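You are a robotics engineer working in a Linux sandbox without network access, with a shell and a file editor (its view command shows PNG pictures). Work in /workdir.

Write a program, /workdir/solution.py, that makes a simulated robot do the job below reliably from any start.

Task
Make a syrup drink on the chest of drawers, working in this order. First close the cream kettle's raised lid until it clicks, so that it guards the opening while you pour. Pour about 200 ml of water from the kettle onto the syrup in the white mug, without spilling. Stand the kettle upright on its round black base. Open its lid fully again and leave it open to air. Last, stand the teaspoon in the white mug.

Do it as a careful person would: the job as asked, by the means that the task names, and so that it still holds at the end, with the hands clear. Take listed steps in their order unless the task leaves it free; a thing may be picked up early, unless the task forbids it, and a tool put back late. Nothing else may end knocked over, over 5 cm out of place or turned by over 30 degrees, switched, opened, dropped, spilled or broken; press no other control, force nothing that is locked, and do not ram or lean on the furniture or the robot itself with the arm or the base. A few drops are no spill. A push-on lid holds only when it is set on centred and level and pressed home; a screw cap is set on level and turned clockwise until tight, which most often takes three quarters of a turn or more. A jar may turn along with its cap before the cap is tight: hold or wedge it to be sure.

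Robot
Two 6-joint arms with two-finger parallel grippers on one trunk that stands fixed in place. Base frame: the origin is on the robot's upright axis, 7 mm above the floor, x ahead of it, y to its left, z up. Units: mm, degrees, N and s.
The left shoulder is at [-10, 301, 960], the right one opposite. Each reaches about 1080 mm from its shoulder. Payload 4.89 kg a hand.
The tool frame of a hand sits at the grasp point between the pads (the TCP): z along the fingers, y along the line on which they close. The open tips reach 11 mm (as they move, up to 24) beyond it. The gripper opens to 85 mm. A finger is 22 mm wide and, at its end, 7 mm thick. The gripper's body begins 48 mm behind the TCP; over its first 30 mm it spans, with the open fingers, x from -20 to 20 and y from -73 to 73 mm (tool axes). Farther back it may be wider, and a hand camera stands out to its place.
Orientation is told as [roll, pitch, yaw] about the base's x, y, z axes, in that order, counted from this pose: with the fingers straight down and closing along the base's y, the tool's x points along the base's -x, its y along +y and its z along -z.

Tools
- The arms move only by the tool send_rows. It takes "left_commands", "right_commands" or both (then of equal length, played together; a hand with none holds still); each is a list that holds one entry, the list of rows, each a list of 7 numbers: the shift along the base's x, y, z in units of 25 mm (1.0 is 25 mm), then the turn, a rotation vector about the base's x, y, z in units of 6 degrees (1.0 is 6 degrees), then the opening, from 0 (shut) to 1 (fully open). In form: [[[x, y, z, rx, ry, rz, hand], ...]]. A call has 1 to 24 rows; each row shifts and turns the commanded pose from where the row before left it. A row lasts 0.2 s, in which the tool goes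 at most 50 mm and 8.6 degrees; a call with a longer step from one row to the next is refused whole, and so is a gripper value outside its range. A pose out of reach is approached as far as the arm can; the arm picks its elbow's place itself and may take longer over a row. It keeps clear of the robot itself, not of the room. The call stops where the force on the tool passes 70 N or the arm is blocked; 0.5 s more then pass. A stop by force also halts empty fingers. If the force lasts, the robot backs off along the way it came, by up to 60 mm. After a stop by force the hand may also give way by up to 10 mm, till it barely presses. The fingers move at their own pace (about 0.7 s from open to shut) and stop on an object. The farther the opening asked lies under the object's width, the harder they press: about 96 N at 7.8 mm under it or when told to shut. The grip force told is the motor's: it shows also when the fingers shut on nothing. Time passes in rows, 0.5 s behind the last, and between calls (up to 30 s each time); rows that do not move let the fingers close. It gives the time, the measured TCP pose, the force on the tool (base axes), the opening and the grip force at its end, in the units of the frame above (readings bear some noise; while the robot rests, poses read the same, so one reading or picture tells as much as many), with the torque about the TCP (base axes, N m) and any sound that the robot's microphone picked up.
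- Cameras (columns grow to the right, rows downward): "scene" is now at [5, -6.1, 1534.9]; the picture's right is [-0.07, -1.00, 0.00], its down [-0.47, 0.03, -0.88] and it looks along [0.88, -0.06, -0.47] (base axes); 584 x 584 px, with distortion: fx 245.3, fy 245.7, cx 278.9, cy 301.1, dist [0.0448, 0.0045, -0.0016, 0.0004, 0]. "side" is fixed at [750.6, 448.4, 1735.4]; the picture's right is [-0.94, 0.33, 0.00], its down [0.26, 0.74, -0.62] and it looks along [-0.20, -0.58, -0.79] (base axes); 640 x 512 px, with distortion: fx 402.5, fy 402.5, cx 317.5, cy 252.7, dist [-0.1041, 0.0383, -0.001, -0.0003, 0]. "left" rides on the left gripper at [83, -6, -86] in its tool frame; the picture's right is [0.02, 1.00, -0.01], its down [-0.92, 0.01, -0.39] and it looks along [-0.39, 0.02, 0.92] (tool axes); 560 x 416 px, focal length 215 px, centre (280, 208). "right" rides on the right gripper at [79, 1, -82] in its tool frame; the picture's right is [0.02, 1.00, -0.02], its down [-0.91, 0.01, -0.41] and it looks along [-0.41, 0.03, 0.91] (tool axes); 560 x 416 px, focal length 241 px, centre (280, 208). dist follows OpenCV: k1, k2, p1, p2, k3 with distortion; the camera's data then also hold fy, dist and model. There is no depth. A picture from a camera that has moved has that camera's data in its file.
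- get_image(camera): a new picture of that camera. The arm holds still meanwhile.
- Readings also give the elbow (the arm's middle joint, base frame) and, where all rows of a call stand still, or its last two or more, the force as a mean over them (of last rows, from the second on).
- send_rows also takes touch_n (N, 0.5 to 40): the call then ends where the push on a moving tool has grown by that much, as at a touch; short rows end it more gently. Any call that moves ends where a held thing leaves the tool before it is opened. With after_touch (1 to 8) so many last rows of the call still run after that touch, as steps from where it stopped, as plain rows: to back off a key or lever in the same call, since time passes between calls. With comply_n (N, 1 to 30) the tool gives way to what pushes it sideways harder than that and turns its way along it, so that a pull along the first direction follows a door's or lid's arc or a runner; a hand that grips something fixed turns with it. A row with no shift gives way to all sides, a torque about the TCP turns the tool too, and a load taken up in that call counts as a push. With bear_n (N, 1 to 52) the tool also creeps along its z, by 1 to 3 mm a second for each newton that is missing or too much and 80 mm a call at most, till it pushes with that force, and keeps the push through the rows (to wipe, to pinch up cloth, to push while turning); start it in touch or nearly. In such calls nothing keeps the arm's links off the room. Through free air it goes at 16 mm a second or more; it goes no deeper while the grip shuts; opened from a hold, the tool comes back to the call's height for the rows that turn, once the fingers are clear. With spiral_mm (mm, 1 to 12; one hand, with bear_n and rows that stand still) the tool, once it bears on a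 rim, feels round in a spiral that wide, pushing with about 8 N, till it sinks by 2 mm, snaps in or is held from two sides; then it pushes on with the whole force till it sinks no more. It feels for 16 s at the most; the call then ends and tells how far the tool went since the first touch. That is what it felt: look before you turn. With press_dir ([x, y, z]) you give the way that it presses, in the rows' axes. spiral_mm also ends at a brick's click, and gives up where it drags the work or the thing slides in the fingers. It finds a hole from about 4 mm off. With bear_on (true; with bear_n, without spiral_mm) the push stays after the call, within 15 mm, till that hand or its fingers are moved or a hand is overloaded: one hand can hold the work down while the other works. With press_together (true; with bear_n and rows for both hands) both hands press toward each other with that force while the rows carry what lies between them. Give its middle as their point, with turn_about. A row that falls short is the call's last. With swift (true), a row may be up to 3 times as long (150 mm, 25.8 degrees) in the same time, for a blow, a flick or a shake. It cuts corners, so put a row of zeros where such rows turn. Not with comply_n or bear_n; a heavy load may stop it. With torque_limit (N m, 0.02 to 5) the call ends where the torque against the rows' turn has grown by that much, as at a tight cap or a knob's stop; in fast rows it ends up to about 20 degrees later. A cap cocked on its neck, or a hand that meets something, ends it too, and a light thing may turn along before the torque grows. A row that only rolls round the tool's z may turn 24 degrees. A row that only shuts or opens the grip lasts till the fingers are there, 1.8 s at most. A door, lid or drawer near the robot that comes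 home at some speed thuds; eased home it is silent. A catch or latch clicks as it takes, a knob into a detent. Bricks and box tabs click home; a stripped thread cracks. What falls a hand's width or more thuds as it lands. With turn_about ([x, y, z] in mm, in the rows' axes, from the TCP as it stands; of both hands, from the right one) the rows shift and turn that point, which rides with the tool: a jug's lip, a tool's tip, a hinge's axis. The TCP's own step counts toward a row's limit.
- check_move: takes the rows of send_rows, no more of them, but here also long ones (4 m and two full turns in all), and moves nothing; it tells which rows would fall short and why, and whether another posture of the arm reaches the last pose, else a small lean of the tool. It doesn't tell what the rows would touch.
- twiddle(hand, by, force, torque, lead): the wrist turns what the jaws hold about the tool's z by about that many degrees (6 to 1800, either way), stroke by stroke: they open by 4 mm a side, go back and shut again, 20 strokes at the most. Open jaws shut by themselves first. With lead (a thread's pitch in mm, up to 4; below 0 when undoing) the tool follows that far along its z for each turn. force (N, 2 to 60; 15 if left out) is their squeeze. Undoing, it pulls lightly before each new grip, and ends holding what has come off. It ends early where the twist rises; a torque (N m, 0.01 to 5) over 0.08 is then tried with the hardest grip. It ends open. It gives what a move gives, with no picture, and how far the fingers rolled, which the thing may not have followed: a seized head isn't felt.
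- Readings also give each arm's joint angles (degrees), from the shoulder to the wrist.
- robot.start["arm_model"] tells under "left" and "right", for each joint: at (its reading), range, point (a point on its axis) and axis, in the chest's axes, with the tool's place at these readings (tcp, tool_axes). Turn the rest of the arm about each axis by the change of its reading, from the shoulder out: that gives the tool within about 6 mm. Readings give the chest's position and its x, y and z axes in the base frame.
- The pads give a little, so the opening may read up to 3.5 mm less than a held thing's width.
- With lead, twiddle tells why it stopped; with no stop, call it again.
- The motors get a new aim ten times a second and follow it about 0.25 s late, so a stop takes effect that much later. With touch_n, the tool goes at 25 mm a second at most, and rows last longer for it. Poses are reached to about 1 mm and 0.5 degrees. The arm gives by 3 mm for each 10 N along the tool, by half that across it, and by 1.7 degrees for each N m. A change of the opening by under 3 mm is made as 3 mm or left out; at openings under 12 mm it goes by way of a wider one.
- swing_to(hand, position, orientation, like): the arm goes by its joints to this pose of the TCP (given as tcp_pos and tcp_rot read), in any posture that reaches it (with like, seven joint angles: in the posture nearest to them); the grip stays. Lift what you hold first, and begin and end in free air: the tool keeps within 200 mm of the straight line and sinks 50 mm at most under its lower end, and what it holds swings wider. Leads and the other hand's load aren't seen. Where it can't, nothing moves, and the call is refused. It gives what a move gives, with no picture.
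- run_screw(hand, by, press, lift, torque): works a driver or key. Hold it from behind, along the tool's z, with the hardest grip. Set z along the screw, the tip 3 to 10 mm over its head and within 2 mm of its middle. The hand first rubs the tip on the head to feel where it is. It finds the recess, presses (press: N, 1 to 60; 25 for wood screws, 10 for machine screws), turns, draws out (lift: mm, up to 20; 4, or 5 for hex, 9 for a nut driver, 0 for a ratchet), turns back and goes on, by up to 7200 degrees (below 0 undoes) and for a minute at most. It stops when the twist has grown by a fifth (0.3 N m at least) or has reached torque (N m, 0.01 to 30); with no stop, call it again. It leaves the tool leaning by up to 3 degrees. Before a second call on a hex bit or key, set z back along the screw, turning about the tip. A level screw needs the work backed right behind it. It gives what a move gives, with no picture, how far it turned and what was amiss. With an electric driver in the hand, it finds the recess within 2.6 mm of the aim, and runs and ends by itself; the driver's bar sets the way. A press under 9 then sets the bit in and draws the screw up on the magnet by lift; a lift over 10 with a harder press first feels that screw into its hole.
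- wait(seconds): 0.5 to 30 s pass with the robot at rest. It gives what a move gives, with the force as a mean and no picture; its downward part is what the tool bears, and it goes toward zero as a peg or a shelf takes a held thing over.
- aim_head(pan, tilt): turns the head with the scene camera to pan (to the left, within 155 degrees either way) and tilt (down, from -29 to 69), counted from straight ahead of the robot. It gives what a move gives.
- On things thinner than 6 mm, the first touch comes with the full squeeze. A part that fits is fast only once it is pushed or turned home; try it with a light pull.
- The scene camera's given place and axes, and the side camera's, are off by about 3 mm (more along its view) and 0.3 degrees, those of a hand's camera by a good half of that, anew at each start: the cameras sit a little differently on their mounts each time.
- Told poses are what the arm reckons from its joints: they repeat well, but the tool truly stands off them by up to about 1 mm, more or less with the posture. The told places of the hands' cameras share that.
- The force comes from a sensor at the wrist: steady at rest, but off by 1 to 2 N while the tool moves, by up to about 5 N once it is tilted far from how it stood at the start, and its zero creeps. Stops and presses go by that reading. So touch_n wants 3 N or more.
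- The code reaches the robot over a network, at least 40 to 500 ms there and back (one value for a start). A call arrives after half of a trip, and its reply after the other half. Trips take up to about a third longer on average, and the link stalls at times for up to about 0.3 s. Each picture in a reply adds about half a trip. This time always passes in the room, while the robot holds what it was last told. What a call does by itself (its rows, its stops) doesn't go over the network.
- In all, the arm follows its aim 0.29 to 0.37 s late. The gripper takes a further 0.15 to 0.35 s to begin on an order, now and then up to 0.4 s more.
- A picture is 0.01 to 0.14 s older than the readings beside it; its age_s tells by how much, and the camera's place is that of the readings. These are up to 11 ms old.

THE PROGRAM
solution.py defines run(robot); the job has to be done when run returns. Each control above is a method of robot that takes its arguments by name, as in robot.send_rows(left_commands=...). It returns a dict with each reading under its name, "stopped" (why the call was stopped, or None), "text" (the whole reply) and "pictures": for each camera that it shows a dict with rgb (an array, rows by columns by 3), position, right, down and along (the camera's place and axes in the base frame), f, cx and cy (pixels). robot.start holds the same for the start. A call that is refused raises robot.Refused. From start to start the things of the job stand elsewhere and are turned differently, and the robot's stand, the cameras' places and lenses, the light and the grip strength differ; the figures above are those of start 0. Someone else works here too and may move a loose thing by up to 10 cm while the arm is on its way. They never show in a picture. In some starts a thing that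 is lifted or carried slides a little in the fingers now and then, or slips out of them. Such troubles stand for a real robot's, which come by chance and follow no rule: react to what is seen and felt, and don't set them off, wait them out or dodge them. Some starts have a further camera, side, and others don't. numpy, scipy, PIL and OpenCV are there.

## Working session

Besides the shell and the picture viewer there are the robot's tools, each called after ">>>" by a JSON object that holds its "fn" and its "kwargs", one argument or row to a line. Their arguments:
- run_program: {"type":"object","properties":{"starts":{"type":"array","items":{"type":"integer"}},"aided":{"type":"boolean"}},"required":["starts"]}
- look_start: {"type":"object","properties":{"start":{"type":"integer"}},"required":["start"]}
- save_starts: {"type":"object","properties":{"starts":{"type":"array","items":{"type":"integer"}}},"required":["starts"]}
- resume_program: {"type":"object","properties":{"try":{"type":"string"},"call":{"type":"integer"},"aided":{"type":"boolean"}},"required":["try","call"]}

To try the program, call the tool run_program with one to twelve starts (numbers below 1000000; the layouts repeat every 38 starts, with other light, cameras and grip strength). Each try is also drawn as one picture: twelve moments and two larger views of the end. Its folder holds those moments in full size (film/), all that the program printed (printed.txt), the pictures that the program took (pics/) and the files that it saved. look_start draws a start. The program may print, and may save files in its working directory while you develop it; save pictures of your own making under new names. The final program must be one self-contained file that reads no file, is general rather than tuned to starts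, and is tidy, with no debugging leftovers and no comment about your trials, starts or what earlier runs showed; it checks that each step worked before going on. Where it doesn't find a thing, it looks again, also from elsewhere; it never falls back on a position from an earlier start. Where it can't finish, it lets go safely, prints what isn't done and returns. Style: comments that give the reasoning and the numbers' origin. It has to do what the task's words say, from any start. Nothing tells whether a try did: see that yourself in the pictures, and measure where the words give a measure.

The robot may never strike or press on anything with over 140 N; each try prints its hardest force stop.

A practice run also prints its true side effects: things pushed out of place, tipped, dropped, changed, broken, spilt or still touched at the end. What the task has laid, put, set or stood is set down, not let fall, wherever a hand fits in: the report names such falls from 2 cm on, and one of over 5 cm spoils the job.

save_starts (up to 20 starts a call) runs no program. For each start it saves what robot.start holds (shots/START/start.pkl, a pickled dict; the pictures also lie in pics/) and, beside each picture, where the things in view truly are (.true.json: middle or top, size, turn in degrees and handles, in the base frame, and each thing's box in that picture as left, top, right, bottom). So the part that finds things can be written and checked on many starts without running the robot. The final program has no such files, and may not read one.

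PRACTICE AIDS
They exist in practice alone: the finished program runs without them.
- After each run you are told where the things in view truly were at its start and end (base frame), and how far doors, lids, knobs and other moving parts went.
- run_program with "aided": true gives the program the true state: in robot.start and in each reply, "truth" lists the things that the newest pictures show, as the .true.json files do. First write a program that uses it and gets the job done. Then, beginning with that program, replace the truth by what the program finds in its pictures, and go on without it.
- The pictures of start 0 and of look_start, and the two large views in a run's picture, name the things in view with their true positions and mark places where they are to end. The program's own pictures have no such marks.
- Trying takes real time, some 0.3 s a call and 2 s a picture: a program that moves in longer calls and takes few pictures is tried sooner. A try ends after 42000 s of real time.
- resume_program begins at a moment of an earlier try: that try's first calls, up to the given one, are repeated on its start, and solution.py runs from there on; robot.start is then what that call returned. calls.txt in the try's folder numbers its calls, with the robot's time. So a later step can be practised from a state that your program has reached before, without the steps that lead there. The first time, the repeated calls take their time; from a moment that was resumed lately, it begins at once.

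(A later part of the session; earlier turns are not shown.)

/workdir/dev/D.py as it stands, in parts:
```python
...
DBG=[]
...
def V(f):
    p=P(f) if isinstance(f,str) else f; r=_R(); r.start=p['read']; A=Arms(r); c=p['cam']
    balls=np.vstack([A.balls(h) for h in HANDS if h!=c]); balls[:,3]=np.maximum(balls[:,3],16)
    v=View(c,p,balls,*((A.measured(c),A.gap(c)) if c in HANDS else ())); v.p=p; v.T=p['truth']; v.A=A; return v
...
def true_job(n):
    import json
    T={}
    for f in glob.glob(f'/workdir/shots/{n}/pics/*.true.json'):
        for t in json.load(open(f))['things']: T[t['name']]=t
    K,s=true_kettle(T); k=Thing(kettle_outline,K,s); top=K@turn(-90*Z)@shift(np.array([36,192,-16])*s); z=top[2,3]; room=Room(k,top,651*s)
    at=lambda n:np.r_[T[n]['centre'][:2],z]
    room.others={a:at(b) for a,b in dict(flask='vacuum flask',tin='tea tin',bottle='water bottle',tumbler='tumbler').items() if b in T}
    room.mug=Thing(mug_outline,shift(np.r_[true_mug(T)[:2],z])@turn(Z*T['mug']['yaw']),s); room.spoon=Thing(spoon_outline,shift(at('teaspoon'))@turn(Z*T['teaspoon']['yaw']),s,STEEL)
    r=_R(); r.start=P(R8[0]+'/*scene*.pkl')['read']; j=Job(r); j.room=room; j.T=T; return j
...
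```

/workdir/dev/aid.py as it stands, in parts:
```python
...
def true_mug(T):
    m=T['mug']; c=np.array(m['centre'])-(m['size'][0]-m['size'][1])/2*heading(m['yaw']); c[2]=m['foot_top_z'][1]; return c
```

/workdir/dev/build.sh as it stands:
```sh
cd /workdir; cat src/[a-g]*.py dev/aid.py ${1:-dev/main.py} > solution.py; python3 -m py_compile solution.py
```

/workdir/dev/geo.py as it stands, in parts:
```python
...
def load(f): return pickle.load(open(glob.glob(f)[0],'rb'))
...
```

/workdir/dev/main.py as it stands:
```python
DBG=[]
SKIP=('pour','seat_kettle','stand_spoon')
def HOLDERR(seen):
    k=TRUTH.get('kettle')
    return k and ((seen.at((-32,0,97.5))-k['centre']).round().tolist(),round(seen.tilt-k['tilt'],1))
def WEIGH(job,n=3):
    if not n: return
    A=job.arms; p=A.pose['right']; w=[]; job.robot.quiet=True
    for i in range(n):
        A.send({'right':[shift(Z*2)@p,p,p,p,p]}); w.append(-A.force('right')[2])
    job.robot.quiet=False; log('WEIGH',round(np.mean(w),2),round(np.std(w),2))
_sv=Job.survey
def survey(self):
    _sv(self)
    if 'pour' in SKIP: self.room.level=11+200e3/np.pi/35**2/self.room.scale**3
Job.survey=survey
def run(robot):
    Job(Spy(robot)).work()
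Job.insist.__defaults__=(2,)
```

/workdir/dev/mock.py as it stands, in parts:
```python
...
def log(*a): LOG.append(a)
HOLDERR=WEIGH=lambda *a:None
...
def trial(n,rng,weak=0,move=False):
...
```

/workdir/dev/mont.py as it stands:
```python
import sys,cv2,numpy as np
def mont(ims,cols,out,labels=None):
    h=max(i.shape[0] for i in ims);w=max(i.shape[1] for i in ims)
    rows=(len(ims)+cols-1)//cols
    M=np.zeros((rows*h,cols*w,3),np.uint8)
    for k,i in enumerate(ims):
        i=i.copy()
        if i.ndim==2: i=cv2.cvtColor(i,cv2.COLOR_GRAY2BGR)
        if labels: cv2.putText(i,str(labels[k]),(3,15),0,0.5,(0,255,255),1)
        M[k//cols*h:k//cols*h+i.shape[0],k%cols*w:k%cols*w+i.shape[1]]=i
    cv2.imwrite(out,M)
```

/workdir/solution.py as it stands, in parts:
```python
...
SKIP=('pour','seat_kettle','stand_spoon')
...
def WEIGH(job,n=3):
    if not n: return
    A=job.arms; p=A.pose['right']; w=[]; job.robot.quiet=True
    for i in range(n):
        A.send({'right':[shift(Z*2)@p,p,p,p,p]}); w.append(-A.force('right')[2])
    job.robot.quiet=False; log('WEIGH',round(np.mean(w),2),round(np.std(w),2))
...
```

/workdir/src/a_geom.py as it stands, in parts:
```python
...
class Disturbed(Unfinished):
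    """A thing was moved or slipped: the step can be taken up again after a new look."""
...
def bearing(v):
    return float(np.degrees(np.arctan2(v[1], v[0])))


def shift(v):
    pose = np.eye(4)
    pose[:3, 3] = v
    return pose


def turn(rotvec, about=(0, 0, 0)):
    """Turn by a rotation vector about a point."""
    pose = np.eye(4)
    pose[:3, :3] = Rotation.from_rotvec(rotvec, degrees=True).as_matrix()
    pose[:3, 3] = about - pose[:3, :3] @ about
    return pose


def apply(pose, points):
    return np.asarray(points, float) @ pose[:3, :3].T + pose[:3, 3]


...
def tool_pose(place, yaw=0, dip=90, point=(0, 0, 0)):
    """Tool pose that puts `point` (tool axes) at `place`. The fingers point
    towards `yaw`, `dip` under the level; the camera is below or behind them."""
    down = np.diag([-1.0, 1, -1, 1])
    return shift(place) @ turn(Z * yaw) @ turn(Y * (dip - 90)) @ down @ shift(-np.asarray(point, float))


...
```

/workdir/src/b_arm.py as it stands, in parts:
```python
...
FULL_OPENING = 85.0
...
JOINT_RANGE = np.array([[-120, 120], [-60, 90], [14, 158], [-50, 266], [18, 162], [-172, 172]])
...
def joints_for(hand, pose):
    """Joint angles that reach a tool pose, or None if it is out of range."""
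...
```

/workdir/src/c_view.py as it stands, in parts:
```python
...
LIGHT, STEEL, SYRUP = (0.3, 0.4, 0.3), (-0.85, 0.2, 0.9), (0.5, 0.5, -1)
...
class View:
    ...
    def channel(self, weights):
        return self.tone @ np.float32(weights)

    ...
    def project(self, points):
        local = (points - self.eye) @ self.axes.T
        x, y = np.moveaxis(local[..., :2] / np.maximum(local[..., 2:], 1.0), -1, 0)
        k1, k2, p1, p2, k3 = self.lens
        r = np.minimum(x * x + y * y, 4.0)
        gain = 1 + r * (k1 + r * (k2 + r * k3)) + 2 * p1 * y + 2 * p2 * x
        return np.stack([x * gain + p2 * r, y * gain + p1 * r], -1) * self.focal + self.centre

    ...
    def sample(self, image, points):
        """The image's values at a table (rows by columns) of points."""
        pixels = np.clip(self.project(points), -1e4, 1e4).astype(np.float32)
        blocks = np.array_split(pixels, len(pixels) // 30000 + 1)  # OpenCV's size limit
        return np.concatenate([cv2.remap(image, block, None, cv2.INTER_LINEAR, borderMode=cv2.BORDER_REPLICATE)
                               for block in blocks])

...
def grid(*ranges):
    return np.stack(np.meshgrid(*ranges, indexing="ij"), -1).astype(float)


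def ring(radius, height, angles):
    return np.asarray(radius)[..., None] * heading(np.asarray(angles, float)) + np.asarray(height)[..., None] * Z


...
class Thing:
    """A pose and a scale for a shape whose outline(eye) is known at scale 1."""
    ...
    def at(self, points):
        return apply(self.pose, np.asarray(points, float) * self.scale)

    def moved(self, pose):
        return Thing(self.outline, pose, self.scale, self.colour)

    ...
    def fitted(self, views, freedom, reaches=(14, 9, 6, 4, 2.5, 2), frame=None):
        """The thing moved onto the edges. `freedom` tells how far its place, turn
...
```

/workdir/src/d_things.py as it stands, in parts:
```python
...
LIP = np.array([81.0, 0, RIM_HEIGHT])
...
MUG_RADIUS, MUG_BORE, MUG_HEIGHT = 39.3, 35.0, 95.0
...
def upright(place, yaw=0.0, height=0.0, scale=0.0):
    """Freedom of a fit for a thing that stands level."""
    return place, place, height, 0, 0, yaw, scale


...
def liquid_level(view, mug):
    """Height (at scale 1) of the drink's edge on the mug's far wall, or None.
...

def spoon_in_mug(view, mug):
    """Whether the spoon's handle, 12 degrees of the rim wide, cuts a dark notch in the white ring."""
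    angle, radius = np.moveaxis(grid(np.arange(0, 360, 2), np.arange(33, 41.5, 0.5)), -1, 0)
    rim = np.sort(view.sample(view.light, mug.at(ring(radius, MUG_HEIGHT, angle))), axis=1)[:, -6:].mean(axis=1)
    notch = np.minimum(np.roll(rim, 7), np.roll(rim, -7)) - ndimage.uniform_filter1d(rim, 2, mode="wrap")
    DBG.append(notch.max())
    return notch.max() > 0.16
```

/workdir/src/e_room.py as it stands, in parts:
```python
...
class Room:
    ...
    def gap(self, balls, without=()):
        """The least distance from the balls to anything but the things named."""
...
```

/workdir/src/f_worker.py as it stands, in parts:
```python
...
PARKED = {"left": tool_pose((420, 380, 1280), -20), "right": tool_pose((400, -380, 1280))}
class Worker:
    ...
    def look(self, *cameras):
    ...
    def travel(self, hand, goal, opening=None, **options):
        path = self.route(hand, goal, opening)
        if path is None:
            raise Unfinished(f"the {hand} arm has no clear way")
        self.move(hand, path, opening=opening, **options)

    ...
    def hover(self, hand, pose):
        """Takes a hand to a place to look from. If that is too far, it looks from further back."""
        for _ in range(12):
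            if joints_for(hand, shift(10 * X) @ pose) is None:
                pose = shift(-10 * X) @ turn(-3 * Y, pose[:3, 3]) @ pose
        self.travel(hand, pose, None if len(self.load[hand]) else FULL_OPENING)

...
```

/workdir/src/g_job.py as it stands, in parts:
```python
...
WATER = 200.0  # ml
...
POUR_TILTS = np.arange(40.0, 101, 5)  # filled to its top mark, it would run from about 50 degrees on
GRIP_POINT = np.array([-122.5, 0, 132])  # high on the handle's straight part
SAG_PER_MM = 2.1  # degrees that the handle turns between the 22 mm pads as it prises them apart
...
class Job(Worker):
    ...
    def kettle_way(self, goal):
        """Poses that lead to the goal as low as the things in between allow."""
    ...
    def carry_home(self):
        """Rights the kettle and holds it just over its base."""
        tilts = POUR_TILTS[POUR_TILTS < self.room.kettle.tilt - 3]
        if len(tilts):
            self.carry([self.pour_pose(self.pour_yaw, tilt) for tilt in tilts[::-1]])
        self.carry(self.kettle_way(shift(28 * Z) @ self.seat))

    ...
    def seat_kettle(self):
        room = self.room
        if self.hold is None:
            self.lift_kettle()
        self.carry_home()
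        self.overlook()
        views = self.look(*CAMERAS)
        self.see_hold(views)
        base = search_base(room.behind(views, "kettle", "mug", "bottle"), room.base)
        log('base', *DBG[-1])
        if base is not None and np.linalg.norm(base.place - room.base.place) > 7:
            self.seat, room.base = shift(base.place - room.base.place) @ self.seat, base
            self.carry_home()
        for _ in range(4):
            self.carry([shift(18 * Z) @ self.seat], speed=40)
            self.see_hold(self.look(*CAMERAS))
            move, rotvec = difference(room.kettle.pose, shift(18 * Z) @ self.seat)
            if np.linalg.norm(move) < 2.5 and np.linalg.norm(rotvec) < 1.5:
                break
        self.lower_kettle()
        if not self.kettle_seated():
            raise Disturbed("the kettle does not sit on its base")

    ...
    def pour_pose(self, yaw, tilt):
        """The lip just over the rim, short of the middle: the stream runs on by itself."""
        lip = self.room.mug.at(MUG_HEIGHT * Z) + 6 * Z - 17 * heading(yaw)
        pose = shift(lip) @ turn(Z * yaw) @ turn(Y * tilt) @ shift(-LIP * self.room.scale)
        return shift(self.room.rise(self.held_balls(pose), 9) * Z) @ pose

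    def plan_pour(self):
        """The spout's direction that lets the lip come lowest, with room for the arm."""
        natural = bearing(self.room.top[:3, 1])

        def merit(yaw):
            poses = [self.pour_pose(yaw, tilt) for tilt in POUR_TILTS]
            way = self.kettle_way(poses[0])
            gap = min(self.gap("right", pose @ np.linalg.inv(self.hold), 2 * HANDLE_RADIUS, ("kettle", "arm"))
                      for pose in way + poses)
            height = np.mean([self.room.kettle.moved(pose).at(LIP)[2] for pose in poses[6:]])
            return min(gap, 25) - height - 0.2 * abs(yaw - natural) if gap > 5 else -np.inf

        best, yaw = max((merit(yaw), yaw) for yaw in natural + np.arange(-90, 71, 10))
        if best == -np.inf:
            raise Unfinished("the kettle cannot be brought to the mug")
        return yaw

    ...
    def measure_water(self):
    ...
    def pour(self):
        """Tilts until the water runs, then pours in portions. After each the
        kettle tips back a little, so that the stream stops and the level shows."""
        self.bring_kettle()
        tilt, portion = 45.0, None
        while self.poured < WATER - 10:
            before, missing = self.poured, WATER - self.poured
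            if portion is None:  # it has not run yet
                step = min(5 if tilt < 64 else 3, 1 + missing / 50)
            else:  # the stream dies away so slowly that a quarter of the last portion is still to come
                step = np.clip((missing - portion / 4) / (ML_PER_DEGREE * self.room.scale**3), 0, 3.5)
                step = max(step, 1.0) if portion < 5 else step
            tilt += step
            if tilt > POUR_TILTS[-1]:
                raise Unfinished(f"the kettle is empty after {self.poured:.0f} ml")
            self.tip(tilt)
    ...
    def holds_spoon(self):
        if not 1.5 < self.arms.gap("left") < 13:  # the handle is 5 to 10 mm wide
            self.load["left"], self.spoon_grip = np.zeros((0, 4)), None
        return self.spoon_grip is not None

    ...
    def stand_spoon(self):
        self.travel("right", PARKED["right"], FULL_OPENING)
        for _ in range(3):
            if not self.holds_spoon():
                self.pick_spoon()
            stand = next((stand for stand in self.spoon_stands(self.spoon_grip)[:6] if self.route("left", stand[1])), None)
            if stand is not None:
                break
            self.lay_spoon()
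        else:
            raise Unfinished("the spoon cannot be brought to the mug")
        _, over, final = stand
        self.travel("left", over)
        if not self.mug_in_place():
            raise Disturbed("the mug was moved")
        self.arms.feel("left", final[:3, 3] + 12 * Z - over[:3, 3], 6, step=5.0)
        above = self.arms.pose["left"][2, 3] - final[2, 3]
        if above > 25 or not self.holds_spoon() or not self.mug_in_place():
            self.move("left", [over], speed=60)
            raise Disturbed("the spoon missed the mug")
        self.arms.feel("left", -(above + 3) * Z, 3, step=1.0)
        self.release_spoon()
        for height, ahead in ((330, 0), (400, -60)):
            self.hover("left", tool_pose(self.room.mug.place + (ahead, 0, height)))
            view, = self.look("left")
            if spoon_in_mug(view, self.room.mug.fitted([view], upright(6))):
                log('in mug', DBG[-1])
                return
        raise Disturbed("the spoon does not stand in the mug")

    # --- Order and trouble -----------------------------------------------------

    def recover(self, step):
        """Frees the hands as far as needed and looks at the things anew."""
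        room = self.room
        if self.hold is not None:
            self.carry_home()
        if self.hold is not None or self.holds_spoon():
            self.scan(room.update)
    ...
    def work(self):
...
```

View /tmp/k.png

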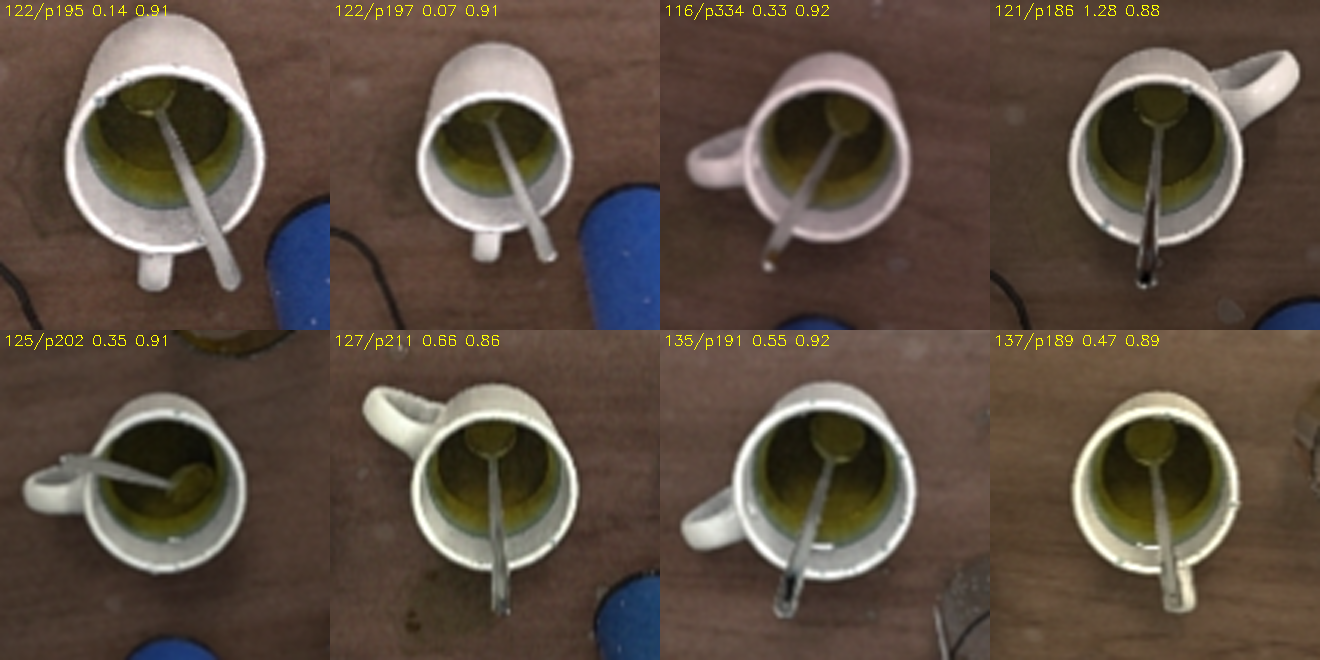

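```bash
cd /workdir && python3 - <<'E'
exec(open('/workdir/dev/D.py').read())
ims=[];lab=[]
for n in (122,127,121,135):
  fl=sorted(glob.glob(f'runs/014_start{n}/p*left_pour.pkl'))
  for f in (fl[2],fl[-1]):
    v=V(f); s=v.T['kettle base']['size'][0]/179; m=v.T['mug']; c=true_mug(v.T); c[2]=m['foot_top_z'][0]
    mug=Thing(mug_outline,shift(c),s).fitted([v],upright(6)); L=liquid_level(v,mug)
    q=v.project(mug.at(60*Z)); im=cv2.getRectSubPix(v.p['rgb'][...,::-1].copy(),(170,170),tuple(q.tolist()))
    ims.append(cv2.resize(im,None,fx=2,fy=2,interpolation=cv2.INTER_CUBIC)); lab.append(f'{f[14:22]} {L}'[:14])
mont(ims,4,'/tmp/k.png',lab)
E
```

```text
(no output)
```

View /tmp/k.png

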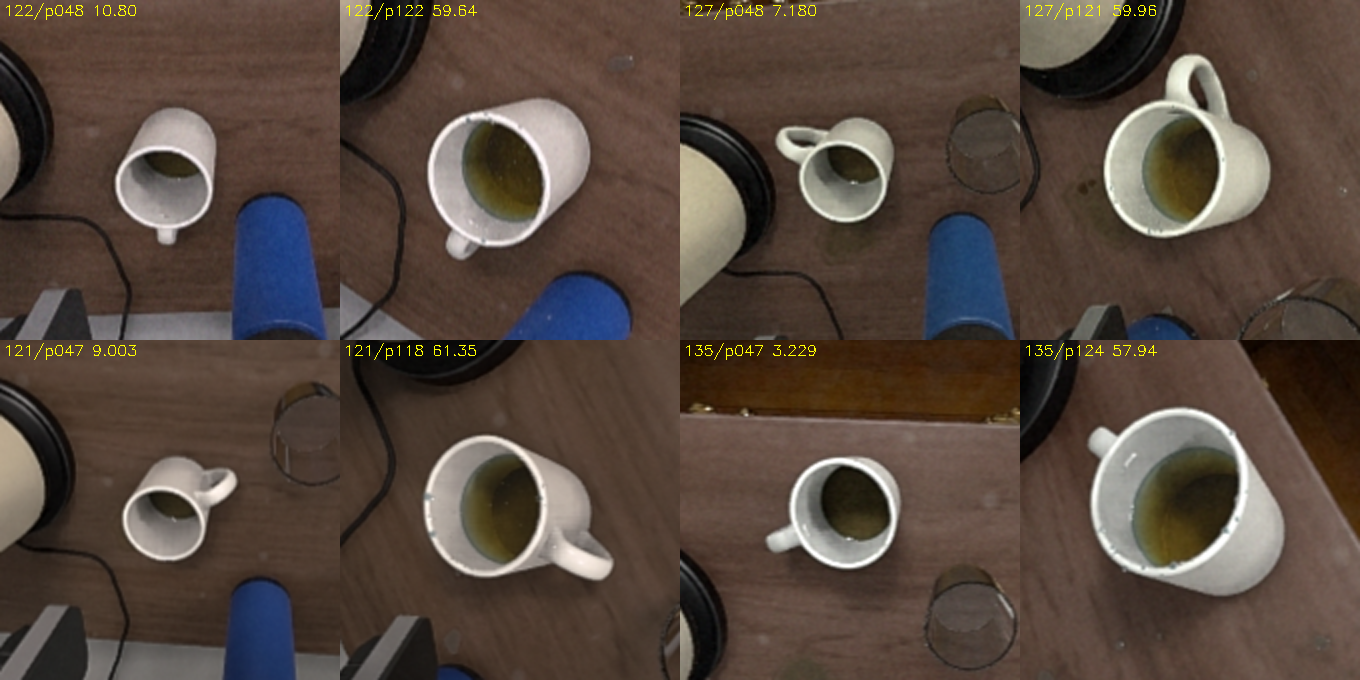

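```bash
cd /workdir && for n in 116 121 122 125 127 135 137 139; do echo "$n: $(grep -E '^(WEIGH|level|poured|ran)' runs/014_start$n/log.txt | awk '/^WEIGH/{w[++k]=$2; printf "W%s ",$2} /^level/{if($2>62) printf "%s:%s ",$2,$3} /^poured/{printf "=%s ",$2} END{printf " weighed %d", (w[1]-w[2])/9.81*1000}')"; done
```

```text
116: =0 W16.35 65.0:9.1 68.0:9.2 71.0:9.4 74.0:None 68.0:20.8 =43 71.5:43.6 =125 73.9:64.0 =198 =190 W14.48  weighed 190
121: =0 W13.73 65.0:10.5 68.0:10.8 71.0:12.8 65.0:12.4 =7 74.0:17.2 68.0:31.3 =75 71.5:54.3 =157 72.5:64.2 =192 =181 W12.07  weighed 169
122: =0 W16.03 65.0:10.8 68.0:10.9 71.0:10.9 74.0:12.9 68.0:12.6 =8 71.5:33.2 =92 74.9:57.2 =190 74.9:61.2 =206 =199 W13.91  weighed 216
125: =0 W14.73 65.0:9.7 68.0:9.7 71.0:9.8 74.0:14.3 68.0:20.8 =45 71.5:43.0 =133 73.3:59.5 =199 =194 W12.85  weighed 191
127: =0 W13.3 65.0:11.0 68.0:11.1 71.0:10.8 74.0:None 68.0:20.5 =38 71.5:41.0 =116 74.2:58.2 =182 74.3:61.7 =195 =190 W11.16  weighed 218
135: =0 W13.71 65.0:8.2 68.0:8.1 71.0:8.1 74.0:8.3 77.0:None 71.0:17.4 =36 74.5:36.3 =108 77.6:57.9 =190 77.6:60.6 =200 =194 W11.67  weighed 207
137: =0 W18.79 65.0:11.3 68.0:11.5 71.0:11.5 74.0:None 68.0:23.6 =44 71.5:46.6 =127 73.9:63.4 =187 73.9:65.8 =195 =192 W17.06  weighed 176
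139: =0 W19.31 65.0:8.7 68.0:8.6 71.0:8.5 74.0:None 68.0:20.5 =47 71.5:42.2 =130 73.6:60.6 =201 =190 W17.65  weighed 169
```

```bash
cd /workdir && python3 - <<'E'
p='src/d_things.py'; s=open(p).read()
a=s.index("def spoon_in_mug")
s=s[:a]+'''def spoon_in_mug(view, mug, level):
    """Whether the spoon's handle, some 20 degrees wide, shows as a grey spoke across the yellow drink."""
    angle, radius = np.moveaxis(grid(np.arange(0, 360, 3), np.arange(15, 30, 2)), -1, 0)
    tint = view.sample(view.channel(SYRUP), mug.at(ring(radius, level, angle)))
    tint = ndimage.uniform_filter1d(tint, 3, axis=0, mode="wrap")
    spoke = np.minimum(np.roll(tint, 8, axis=0), np.roll(tint, -8, axis=0)) - tint
    DBG.append(np.median(spoke.max(axis=0)))
    return np.median(spoke.max(axis=0)) > 0.25


'''
open(p,'w').write(s)
exec(open('/workdir/dev/D.py').read())
for d in sorted(glob.glob('runs/01[134]*')):
    fs=sorted(glob.glob(d+'/p*left_stand.pkl'))+sorted(glob.glob(d+'/p*left_seat_.pkl'))[:1]+sorted(glob.glob(d+'/p*left_pour.pkl'))[-1:]
    pos=[];neg=[]
    if not glob.glob(d+'/p*left_seat_.pkl'): continue
    for f in fs:
        v=V(f); s=v.T['kettle base']['size'][0]/179; m=v.T['mug']; c=true_mug(v.T); c[2]=m['foot_top_z'][0]
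        mug=Thing(mug_outline,shift(c),s).fitted([v],upright(6)); e=v.eye-mug.at(95*Z); ang=np.degrees(np.arctan2(np.hypot(*e[:2]),e[2]))
        if ang>35 or v.opening<20: continue
        spoon_in_mug(v,mug,59); inside=np.linalg.norm(np.array(v.T['teaspoon']['centre'][:2])-c[:2])<40
        (pos if inside else neg).append(f'{DBG[-1]:.2f}@{ang:.0f}')
    print(d[5:],'POS',*pos[:5],'NEG',*neg[:6])
E
```

```text
013_start39 POS 0.79@14 NEG 0.04@33 0.07@22 0.08@23 0.09@30
013_start76 POS 0.70@30 NEG 0.03@31 0.02@31 0.03@32 0.08@31
013_start79 POS 0.56@14 NEG 0.03@10 0.03@31 0.05@27 0.07@32
013_start80 POS 0.89@19 NEG 0.02@34 0.03@23 0.04@34 0.04@23 0.06@24 0.08@30
014_start116 POS 0.65@17 NEG 0.02@33 0.03@21 0.06@22 0.07@30
014_start121 POS 0.70@16 NEG 0.03@28 0.02@29 0.07@30
014_start122 POS 0.82@22 0.84@24 0.79@30 0.89@25 0.79@30 NEG 0.09@30 0.07@31 0.09@29
014_start125 POS 0.52@14 NEG 0.04@29 0.05@30 0.04@29 0.06@30 0.04@28 0.14@30
014_start127 POS 0.90@17 NEG 0.15@23 0.09@23 0.10@25 0.06@31
014_start135 POS 0.97@14 NEG 0.07@30 0.06@9 0.06@12 0.08@31
014_start137 POS 1.09@13 NEG 0.07@33 0.10@13 0.10@17 0.11@31
014_start139 POS 1.00@14 NEG 0.04@33 0.06@11 0.06@16 0.09@30
```

```bash
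cd /workdir && python3 - <<'E'
p='src/d_things.py'; s=open(p).read()
s=s.replace("spoke.max(axis=0)) > 0.25","spoke.max(axis=0)) > 0.3")
open(p,'w').write(s)
p='src/g_job.py'; s=open(p).read()
a=s.index("        for height, ahead in ((330, 0), (400, -60)):"); b=s.index("    # --- Order and trouble")
s=s[:a]+'''        if not self.spoon_is_in():
            raise Disturbed("the spoon does not stand in the mug")

    def spoon_is_in(self):
        for height, ahead in ((330, 0), (400, -60)):
            self.hover("left", tool_pose(self.room.mug.place + (ahead, 0, height)))
            view, = self.look("left")
            if spoon_in_mug(view, self.room.mug.fitted([view], upright(6)), self.room.level):
                log('in mug', DBG[-1])
                return True
        return False

'''+s[b:]
s=s.replace('''        self.travel("right", PARKED["right"], FULL_OPENING)
        for _ in range(3):
''','''        self.travel("right", PARKED["right"], FULL_OPENING)
        if self.room.spoon is None and not self.holds_spoon() and self.spoon_is_in():
            return  # it has slipped in by itself
        for _ in range(3):
''')
s=s.replace('''            height = np.mean([self.room.kettle.moved(pose).at(LIP)[2] for pose in poses[6:]])
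            return min(gap, 25) - height - 0.2 * abs(yaw - natural) if gap > 5 else -np.inf
''','''            fall = np.mean([self.room.kettle.moved(pose).at(LIP)[2] for pose in poses[6:]]) - rim[2]
            return min(gap, 25) - fall - 0.2 * abs(yaw - natural) if gap > 5 and fall < HIGHEST_FALL else -np.inf
''')
s=s.replace('''        natural = bearing(self.room.top[:3, 1])
''','''        natural, rim = bearing(self.room.top[:3, 1]), self.room.mug.at(MUG_HEIGHT * Z)
''')
s=s.replace('''GRIP_POINT = ''','''HIGHEST_FALL = 65.0  # from the lip to the rim; from any higher, the stream could miss the mug
GRIP_POINT = ''',1)
s=s.replace('''        while self.poured < WATER - 10:
            before, missing = self.poured, WATER - self.poured
''','''        while self.poured < WATER - 6:
            before, missing = self.poured, WATER + 4 - self.poured  # a stirred-up level reads about 1 mm high
''')
open(p,'w').write(s)
E
sed -i "s/^SKIP=.*/SKIP=()/; /insist.__defaults__/d" dev/main.py; sh dev/build.sh; cat dev/mock.py | head -80
```

```text
# kinematic mock: runs the job's logic with true places, no pictures
exec(open('/workdir/dev/D.py').read())
OT=pickle.load(open('/workdir/dev/others.pkl','rb')); SKIP=(); LOG=[]
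def log(*a): LOG.append(a)
HOLDERR=WEIGH=lambda *a:None
class Mock:
    class Refused(Exception): pass
    def __init__(s,n):
        s.start=pickle.load(open(f'/workdir/shots/{n}/start.pkl','rb')); s.r={k:v for k,v in s.start.items() if k!='pictures'}; s.wet=0; s.maxtilt=0; s.mingap=99; s.tt=0
    def rep(s,dt):
        A=s.job.arms; j=s.job; s.r=dict(s.r,t=s.r['t']+dt,stopped=None,heard='click' if j.room and j.room.lid<0 else '')
        if j.hold is not None: s.tt+=dt
        for h in HANDS:
            p=A.pose[h]; q=joints_for(h,p)
            if q is None: print('   IK none',h,s.tag,p[:3,3])
            else: s.r[h+'_joint angles']=np.insert(q,2,0)
            s.r[h+'_tcp_pos']=p[:3,3]; s.r[h+'_tcp_rot']=Rotation.from_matrix((p@tool_pose((0,0,0)))[:3,:3]).as_euler('xyz',degrees=True)
            s.r[h+'_finger_gap']=A.opening[h] or (22.5+(s.weak if j.hold is not None and j.room.kettle.place[2]>j.room.top[2,3]+19 and j.room.kettle.moved(p@j.hold).tilt<45 else 0) if h=='right' else 8 if s.tag=='stand' else 0)
        return s.r
    def send_rows(s,**k):
        rows=np.array((k.get('left_commands') or k['right_commands'])[0])
        assert len(rows)<=24 and np.linalg.norm(rows[:,:3],axis=1).max()<2 and np.linalg.norm(rows[:,3:6],axis=1).max()<8.6/6
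        return s.rep(.7+.2*len(rows))
    def wait(s,seconds): return s.rep(seconds+.5)
    def aim_head(s,**k): return s.rep(1)
def _fit(self,*a,**k):
    t=self.moved(self.pose); t.match=.9; return t
Thing.fitted=_fit
def trial(n,rng,weak=0,move=False):
    global search_kettle,search_top,search_wall,search_mug,search_spoon,search_base,lid_angle,liquid_level,spoon_in_mug
    W=true_job(n).room; W.others=dict(OT[n]); s=W.scale
    def free(p,r,wo): 
        q=abs(apply(np.linalg.inv(W.top),p)); return W.gap(np.r_[p,r][None],wo+('top',))>20 and (q[:2]<TOP_SIZE/2*s-r).all()
    while 'tumbler' not in W.others:
        p=apply(W.top,np.array([rng.uniform(-170,0),rng.uniform(0,350),0])*s)
        if free(p,41,()): W.others['tumbler']=p
    while move:
        d=rng.uniform(50,100)*heading(rng.uniform(0,360))
        if free(W.mug.place+d,42,('mug',)) and free(W.mug.at(60*X)+d,10,('mug',)): W.mug.pose=shift(d)@W.mug.pose; break
    m=Mock(n); m.weak=weak; m.tag=''; j=m.job=Job(m); j.look=lambda *c:[_R() for _ in c]; LOG.clear(); m.lips=[]
    search_kettle=lambda v:_fit(W.kettle); search_top=lambda *a:W.top; search_wall=lambda *a:W.wall; search_mug=lambda *a:_fit(W.mug)
    def search_spoon(*a):
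        l=[x for x in LOG if x[0]=='lay']; return W.spoon.moved(shift(l[-1][1])@turn(Z*l[-1][2])) if l else _fit(W.spoon)
    def search_base(v,b): DBG.append((0,)); return b
    def lid_angle(*a): DBG.append(0); return 82
    def spoon_in_mug(*a): return True
    def liquid_level(*a):
        k=j.room.kettle; m.maxtilt=max(m.maxtilt,k.tilt); DBG.append(0)
        if k.tilt>60: m.lips.append(k.at(LIP)[2]-W.mug.at(95*Z)[2])
        return 11+max(0,m.maxtilt-74)*20e3/np.pi/35**2/s**3
    Room.behind=lambda self,v,*a:v
    def fo(self,v): self.others=dict(W.others); return True
    Room.find_others=fo
    j.let_run=lambda a:(liquid_level(),m.rep(3))
    t=time.time(); j.work()
    print(n,'t',round(m.r['t']),round(m.tt),'cpu',round(time.time()-t),'ml',round(j.poured),'yaw',j.pour_yaw and round(j.pour_yaw),'lip',np.round(m.lips[:1]+[min(m.lips or [0])]).tolist(),[(x[0],x[-1]) for x in LOG if x[0] in('watch','lay','grip')],flush=True)
if __name__=='__main__':
    for n in eval(sys.argv[1]): trial(n,np.random.default_rng(n+100*int(sys.argv[2])),float(sys.argv[3]),int(sys.argv[2]))
```

```bash
cd /workdir && sed -i "s/heard='click' if j.room and j.room.lid<0 else ''/heard='click' if j.room and j.room.lid==3 else ''/" dev/mock.py && cat > dev/final.py <<'E'
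import glob,re,ast
HEAD='''"""Makes a syrup drink: shuts the kettle's lid, pours 200 ml into the white mug,
stands the kettle on its base, opens its lid again and stands the teaspoon in the mug.

Every place, height and size is measured in the pictures; only the things' shapes
are known beforehand. The water is measured by its level in the mug. Each step is
checked by sight, sound or force, and is taken up again after a new look if a
thing was moved or has slipped.
"""

'''
TAIL='''

def run(robot):
    Job(robot).work()
'''
s=''.join(open(f).read() for f in sorted(glob.glob('/workdir/src/[a-g]*.py')))
s='\n'.join(l for l in s.split('\n') if not re.match(r'\s*(log\(|DBG\.|WEIGH\(|steps = \[s for s|self\.look\("right"\)$)',l))
s=HEAD+s.rstrip()+'\n'+TAIL
assert not re.search(r'DBG|WEIGH|HOLDERR|SKIP|\.tag|[^.]log\(',s)
ast.parse(s); open('/workdir/solution.py','w').write(s); print(len(s.split('\n')),'lines, longest',max(map(len,s.split('\n'))))
E
python3 - <<'E'
p='/workdir/src/g_job.py'; s=open(p).read()
s=s.replace('''        self.carry_home()
        self.measure_water()
        WEIGH(self)
''','''        self.carry_home()
        self.measure_water()
        print(f"Poured {self.poured:.0f} ml.")
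        WEIGH(self)
''')
open(p,'w').write(s)
E
(timeout 560 python3 dev/mock.py 'range(0,38,2)' 0 0 > /tmp/m1.txt 2>&1 &  timeout 560 python3 dev/mock.py 'range(1,38,2)' 0 2 > /tmp/m2.txt 2>&1; wait); cut -c1-110 /tmp/m1.txt /tmp/m2.txt
```

```text
Poured 201 ml.
0 t 249 72 cpu 12 ml 201 yaw 83 lip [16.0, 8.0] [('watch', 35), ('grip', 8), ('lay', 30), ('grip', 74)]
Poured 200 ml.
2 t 203 73 cpu 8 ml 200 yaw 84 lip [16.0, 7.0] [('watch', 35), ('grip', 32)]
Poured 198 ml.
4 t 206 72 cpu 10 ml 198 yaw 88 lip [16.0, 6.0] [('watch', 46), ('grip', 30)]
Poured 199 ml.
6 t 200 72 cpu 9 ml 199 yaw 91 lip [11.0, 7.0] [('watch', 44), ('grip', 132)]
Poured 198 ml.
8 t 206 70 cpu 8 ml 198 yaw 92 lip [16.0, 6.0] [('watch', 36), ('grip', 29)]
Poured 198 ml.
10 t 206 72 cpu 9 ml 198 yaw 93 lip [16.0, 6.0] [('watch', 41), ('grip', 81)]
Poured 200 ml.
12 t 201 72 cpu 9 ml 200 yaw 92 lip [16.0, 7.0] [('watch', 35), ('grip', 31)]
Poured 200 ml.
14 t 242 72 cpu 11 ml 200 yaw 92 lip [16.0, 7.0] [('watch', 35), ('grip', 23), ('lay', 0), ('grip', 142)]
Poured 200 ml.
16 t 201 72 cpu 9 ml 200 yaw 91 lip [16.0, 7.0] [('watch', 35), ('grip', 10)]
Poured 198 ml.
18 t 213 72 cpu 11 ml 198 yaw 96 lip [16.0, 6.0] [('watch', 39), ('grip', 21)]
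Not done: pour the water, stand the kettle on its base, open the lid, stand the spoon in the mug (the kettle c
20 t 62 13 cpu 2 ml 0 yaw None lip [0] []
Poured 198 ml.
22 t 199 70 cpu 10 ml 198 yaw 92 lip [16.0, 6.0] [('watch', 36), ('grip', 74)]
Poured 198 ml.
24 t 211 72 cpu 10 ml 198 yaw 88 lip [16.0, 6.0] [('watch', 46), ('grip', 21)]
Poured 198 ml.
26 t 200 70 cpu 8 ml 198 yaw 83 lip [16.0, 6.0] [('watch', 42), ('grip', 21)]
Poured 198 ml.
28 t 202 72 cpu 9 ml 198 yaw 91 lip [16.0, 6.0] [('watch', 40), ('grip', 22)]
Poured 199 ml.
30 t 198 73 cpu 9 ml 199 yaw 86 lip [10.0, 7.0] [('watch', 48), ('grip', 23)]
Poured 200 ml.
32 t 203 73 cpu 9 ml 200 yaw 92 lip [13.0, 7.0] [('watch', 35), ('grip', 27)]
Poured 199 ml.
34 t 196 72 cpu 10 ml 199 yaw 84 lip [14.0, 7.0] [('watch', 50), ('grip', 25)]
Poured 198 ml.
36 t 201 73 cpu 8 ml 198 yaw 85 lip [16.0, 6.0] [('watch', 48), ('grip', 15)]
Poured 198 ml.
1 t 200 74 cpu 11 ml 198 yaw 93 lip [16.0, 6.0] [('watch', 34), ('grip', 64)]
Poured 199 ml.
3 t 213 79 cpu 13 ml 199 yaw 92 lip [40.0, 7.0] [('watch', 35), ('grip', 19)]
Poured 198 ml.
5 t 200 74 cpu 11 ml 198 yaw 84 lip [16.0, 6.0] [('watch', 33), ('grip', 97)]
Poured 200 ml.
7 t 204 74 cpu 11 ml 200 yaw 92 lip [16.0, 7.0] [('watch', 36), ('grip', 48)]
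Poured 199 ml.
9 t 202 71 cpu 10 ml 199 yaw 95 lip [16.0, 7.0] [('watch', 46), ('grip', 15)]
Poured 198 ml.
11 t 200 73 cpu 10 ml 198 yaw 95 lip [10.0, 6.0] [('watch', 48), ('grip', 24)]
Poured 199 ml.
13 t 199 74 cpu 11 ml 199 yaw 86 lip [16.0, 7.0] [('watch', 40), ('grip', 69)]
Poured 199 ml.
15 t 208 74 cpu 10 ml 199 yaw 88 lip [16.0, 7.0] [('watch', 39), ('grip', 44)]
Poured 201 ml.
17 t 199 74 cpu 11 ml 201 yaw 90 lip [16.0, 8.0] [('watch', 34), ('grip', 116)]
Poured 198 ml.
19 t 199 70 cpu 9 ml 198 yaw 97 lip [16.0, 6.0] [('watch', 46), ('grip', 20)]
Poured 199 ml.
21 t 202 74 cpu 13 ml 199 yaw 91 lip [10.0, 7.0] [('watch', 36), ('grip', 28)]
Poured 200 ml.
23 t 208 74 cpu 11 ml 200 yaw 89 lip [14.0, 7.0] [('watch', 39), ('grip', 31)]
Poured 199 ml.
25 t 197 73 cpu 13 ml 199 yaw 93 lip [10.0, 7.0] [('watch', 34), ('grip', 114)]
Poured 200 ml.
27 t 243 74 cpu 13 ml 200 yaw 90 lip [16.0, 7.0] [('watch', 38), ('grip', 20), ('lay', 0), ('grip', 134)]
Poured 199 ml.
29 t 204 74 cpu 12 ml 199 yaw 85 lip [14.0, 7.0] [('watch', 41), ('grip', 37)]
Poured 199 ml.
31 t 202 71 cpu 10 ml 199 yaw 95 lip [16.0, 7.0] [('watch', 46), ('grip', 45)]
Poured 198 ml.
33 t 197 71 cpu 10 ml 198 yaw 94 lip [16.0, 6.0] [('watch', 50), ('grip', 35)]
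Poured 199 ml.
35 t 205 74 cpu 10 ml 199 yaw 91 lip [16.0, 7.0] [('watch', 36), ('grip', 27)]
Poured 198 ml.
37 t 202 71 cpu 9 ml 198 yaw 94 lip [16.0, 6.0] [('watch', 50), ('grip', 13)]
```

```bash
cd /workdir && ls -d runs/*start58 runs/*start96 runs/*start20 2>/dev/null; cat > /tmp/t20.py <<'E'
src=open('/workdir/dev/mock.py').read().split("if __name__")[0]; exec(src)
_pp=Job.plan_pour
def pp(self):
    room=self.room; natural=bearing(room.top[:3,1]); rim=room.mug.at(95*Z); inv=np.linalg.inv(room.top)
    print('scale',room.scale,'top',room.top[:3,3],natural,'mug',apply(inv,room.mug.place),room.mug.yaw,'base',apply(inv,room.base.place),{k:apply(inv,v)[:2] for k,v in room.others.items()})
    for yaw in natural+np.arange(-90,71,10):
        poses=[self.pour_pose(yaw,t) for t in POUR_TILTS]; way=self.kettle_way(poses[0])
        g=[self.gap("right",p@np.linalg.inv(self.hold),22,("kettle","arm")) for p in way+poses]
        print(round(yaw),'way',np.round(min(g[:len(way)])),'gaps',np.round(g[len(way)::2]).tolist(),'lip',[round(room.kettle.moved(p).at(LIP)[2]-rim[2]) for p in poses[::2]])
    raise SystemExit
Job.plan_pour=pp
n=int(sys.argv[1]); trial(n,np.random.default_rng(n),0,0)
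E
python3 /tmp/t20.py 20
```

```text
runs/008_start58
runs/011_start96
scale 1.0 top [766.4 -16.  806. ] 85.00000000000001 mug [-25.3 161.7   0. ] 100.0 base [ -36. -192.    0.] {'flask': array([ 75.5, 131.1]), 'tin': array([ 63. , 308.7]), 'bottle': array([ 176.5, -289.7]), 'tumbler': array([-158.2,  220. ])}
-5 way -inf gaps [-inf, -inf, -inf, -inf, -inf, -inf, -inf] lip [152, 122, 84, 50, 24, 6, 6]
5 way -inf gaps [-inf, -inf, -inf, -inf, -inf, -inf, -inf] lip [141, 95, 60, 33, 9, 6, 6]
15 way -inf gaps [-inf, -inf, -inf, -inf, -inf, -inf, -inf] lip [84, 48, 23, 10, 8, 6, 6]
25 way -inf gaps [-inf, -inf, -inf, -inf, -inf, -inf, -inf] lip [74, 50, 19, 10, 8, 6, 6]
35 way -inf gaps [132.0, 129.0, -inf, -inf, -inf, -inf, -inf] lip [74, 49, 16, 10, 8, 6, 6]
45 way -inf gaps [-inf, -inf, -inf, -inf, -inf, -inf, -inf] lip [73, 41, 12, 10, 8, 6, 6]
55 way -inf gaps [-inf, -inf, -inf, -inf, -inf, -inf, -inf] lip [68, 36, 12, 10, 8, 6, 85]
65 way 82.0 gaps [138.0, -inf, -inf, -inf, -inf, -inf, -inf] lip [60, 36, 12, 10, 8, 6, 113]
75 way 82.0 gaps [131.0, 132.0, 128.0, 108.0, 140.0, 141.0, 140.0] lip [60, 36, 12, 10, 111, 114, 115]
85 way 82.0 gaps [129.0, 129.0, 139.0, 142.0, 143.0, 143.0, 143.0] lip [60, 36, 123, 129, 129, 128, 126]
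95 way 81.0 gaps [144.0, 144.0, 143.0, 143.0, 144.0, 145.0, 145.0] lip [172, 163, 155, 148, 145, 140, 134]
105 way 81.0 gaps [157.0, 152.0, 151.0, 149.0, 147.0, 145.0, 145.0] lip [220, 197, 183, 171, 159, 149, 140]
115 way 81.0 gaps [131.0, 140.0, 152.0, 154.0, 151.0, 148.0, 147.0] lip [260, 226, 205, 188, 173, 160, 149]
125 way 81.0 gaps [98.0, 110.0, 126.0, 145.0, 153.0, 149.0, 146.0] lip [292, 250, 222, 200, 183, 167, 154]
135 way 71.0 gaps [71.0, 85.0, 104.0, 126.0, 153.0, 147.0, 143.0] lip [315, 270, 237, 211, 190, 170, 156]
145 way 50.0 gaps [50.0, 66.0, 87.0, 112.0, 139.0, 145.0, 140.0] lip [324, 281, 246, 217, 194, 173, 157]
155 way -inf gaps [-inf, 42.0, 58.0, 80.0, 108.0, 140.0, 137.0] lip [326, 288, 249, 221, 197, 174, 157]
```

View /workdir/shots/20/pics/000_scene.png

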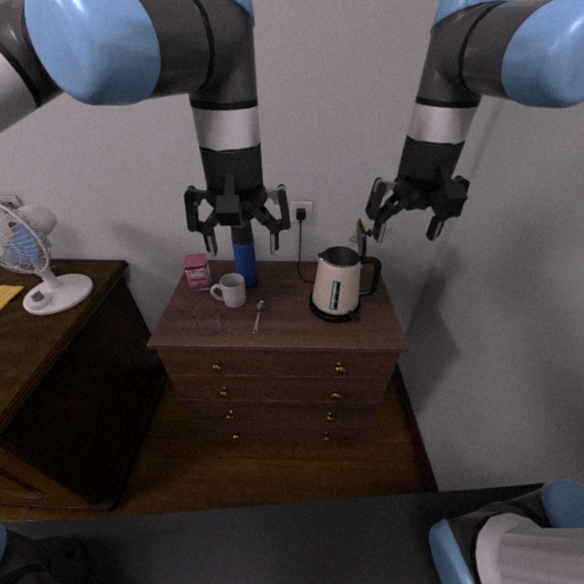

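```bash
cd /workdir && python3 - <<'E'
import pickle
m=pickle.load(open('/workdir/shots/20/start.pkl','rb'))['arm_model']['right']
print([ (j.get('range')) for j in (m['joints'] if 'joints' in m else m)] if not isinstance(m,dict) or 'joints' in m else {k:(v if k in('range',) else type(v)) for k,v in m.items()})
E
cat > /tmp/t20.py <<'E'
src=open('/workdir/dev/mock.py').read().split("if __name__")[0]; exec(src)
def pp(self):
    room=self.room; natural=bearing(room.top[:3,1]); rim=room.mug.at(95*Z); inv=np.linalg.inv(room.top)
    JOINT_RANGE[:,0]=-400; JOINT_RANGE[:,1]=400
    for gy,dip in ((-90,12),(-90,0),(-70,12)):
      hold=np.linalg.inv(turn(3.4*Y,GRIP_POINT)@tool_pose(GRIP_POINT,gy,dip,(0,0,3))); print(gy,dip)
      for yaw in (35,50,65,75):
        print(yaw,*[np.round(joints_for('right',self.pour_pose(yaw,t)@np.linalg.inv(hold))).astype(int).tolist() for t in (40,70,90)])
    raise SystemExit
Job.plan_pour=pp
n=int(sys.argv[1]); trial(n,np.random.default_rng(n),0,0)
E
python3 /tmp/t20.py 20
```

```text
{'at': <class 'list'>, 'range': [[-170.0, 170.0], [-95.0, 112.0], [0.0, 0.0], [2.0, 164.0], [-66.0, 273.0], [-170.0, 170.0], [-175.0, 175.0]], 'point': <class 'list'>, 'axis': <class 'list'>, 'slides': <class 'list'>, 'tcp': <class 'list'>, 'tool_axes': <class 'list'>}
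-90 12
35 [48, 53, 42, 27, 157, 115] [47, 74, 0, -7, 156, 98] [46, 75, 0, -17, 157, 88]
50 [45, 36, 81, 97, 171, 66] [45, 53, 41, 30, 172, 80] [46, 74, 0, -21, 172, 92]
65 [40, 45, 88, 196, 161, -18] [42, 55, 66, 194, 168, -57] [44, 73, 29, 196, 171, -98]
75 [35, 45, 90, 209, 147, -30] [40, 53, 71, 206, 156, -66] [43, 58, 42, 192, 160, -95]
-90 0
35 [49, 55, 42, 7, 166, 137] [48, 75, 0, -15, 167, 107] [47, 74, 0, -16, 168, 87]
50 [45, 56, 73, 218, 175, -43] [46, 63, 54, 207, 176, -73] [46, 74, 26, 190, 176, -93]
65 [39, 51, 86, 227, 154, -43] [41, 54, 71, 215, 156, -73] [43, 61, 53, 204, 158, -93]
75 [33, 48, 92, 230, 138, -43] [37, 51, 79, 219, 142, -73] [41, 49, 59, 198, 146, -93]
-70 12
35 [48, 34, 75, 93, 157, 63] [46, 54, 32, 50, 152, 53] [45, 70, 0, 20, 150, 46]
50 [43, 31, 93, 153, 154, 14] [44, 40, 66, 105, 158, 15] [45, 60, 21, 57, 159, 18]
65 [36, 33, 99, 187, 139, -16] [41, 39, 78, 154, 152, -27] [43, 48, 56, 125, 160, -30]
75 [30, 32, 101, 196, 125, -27] [37, 38, 82, 172, 142, -45] [42, 43, 53, 140, 153, -55]
```

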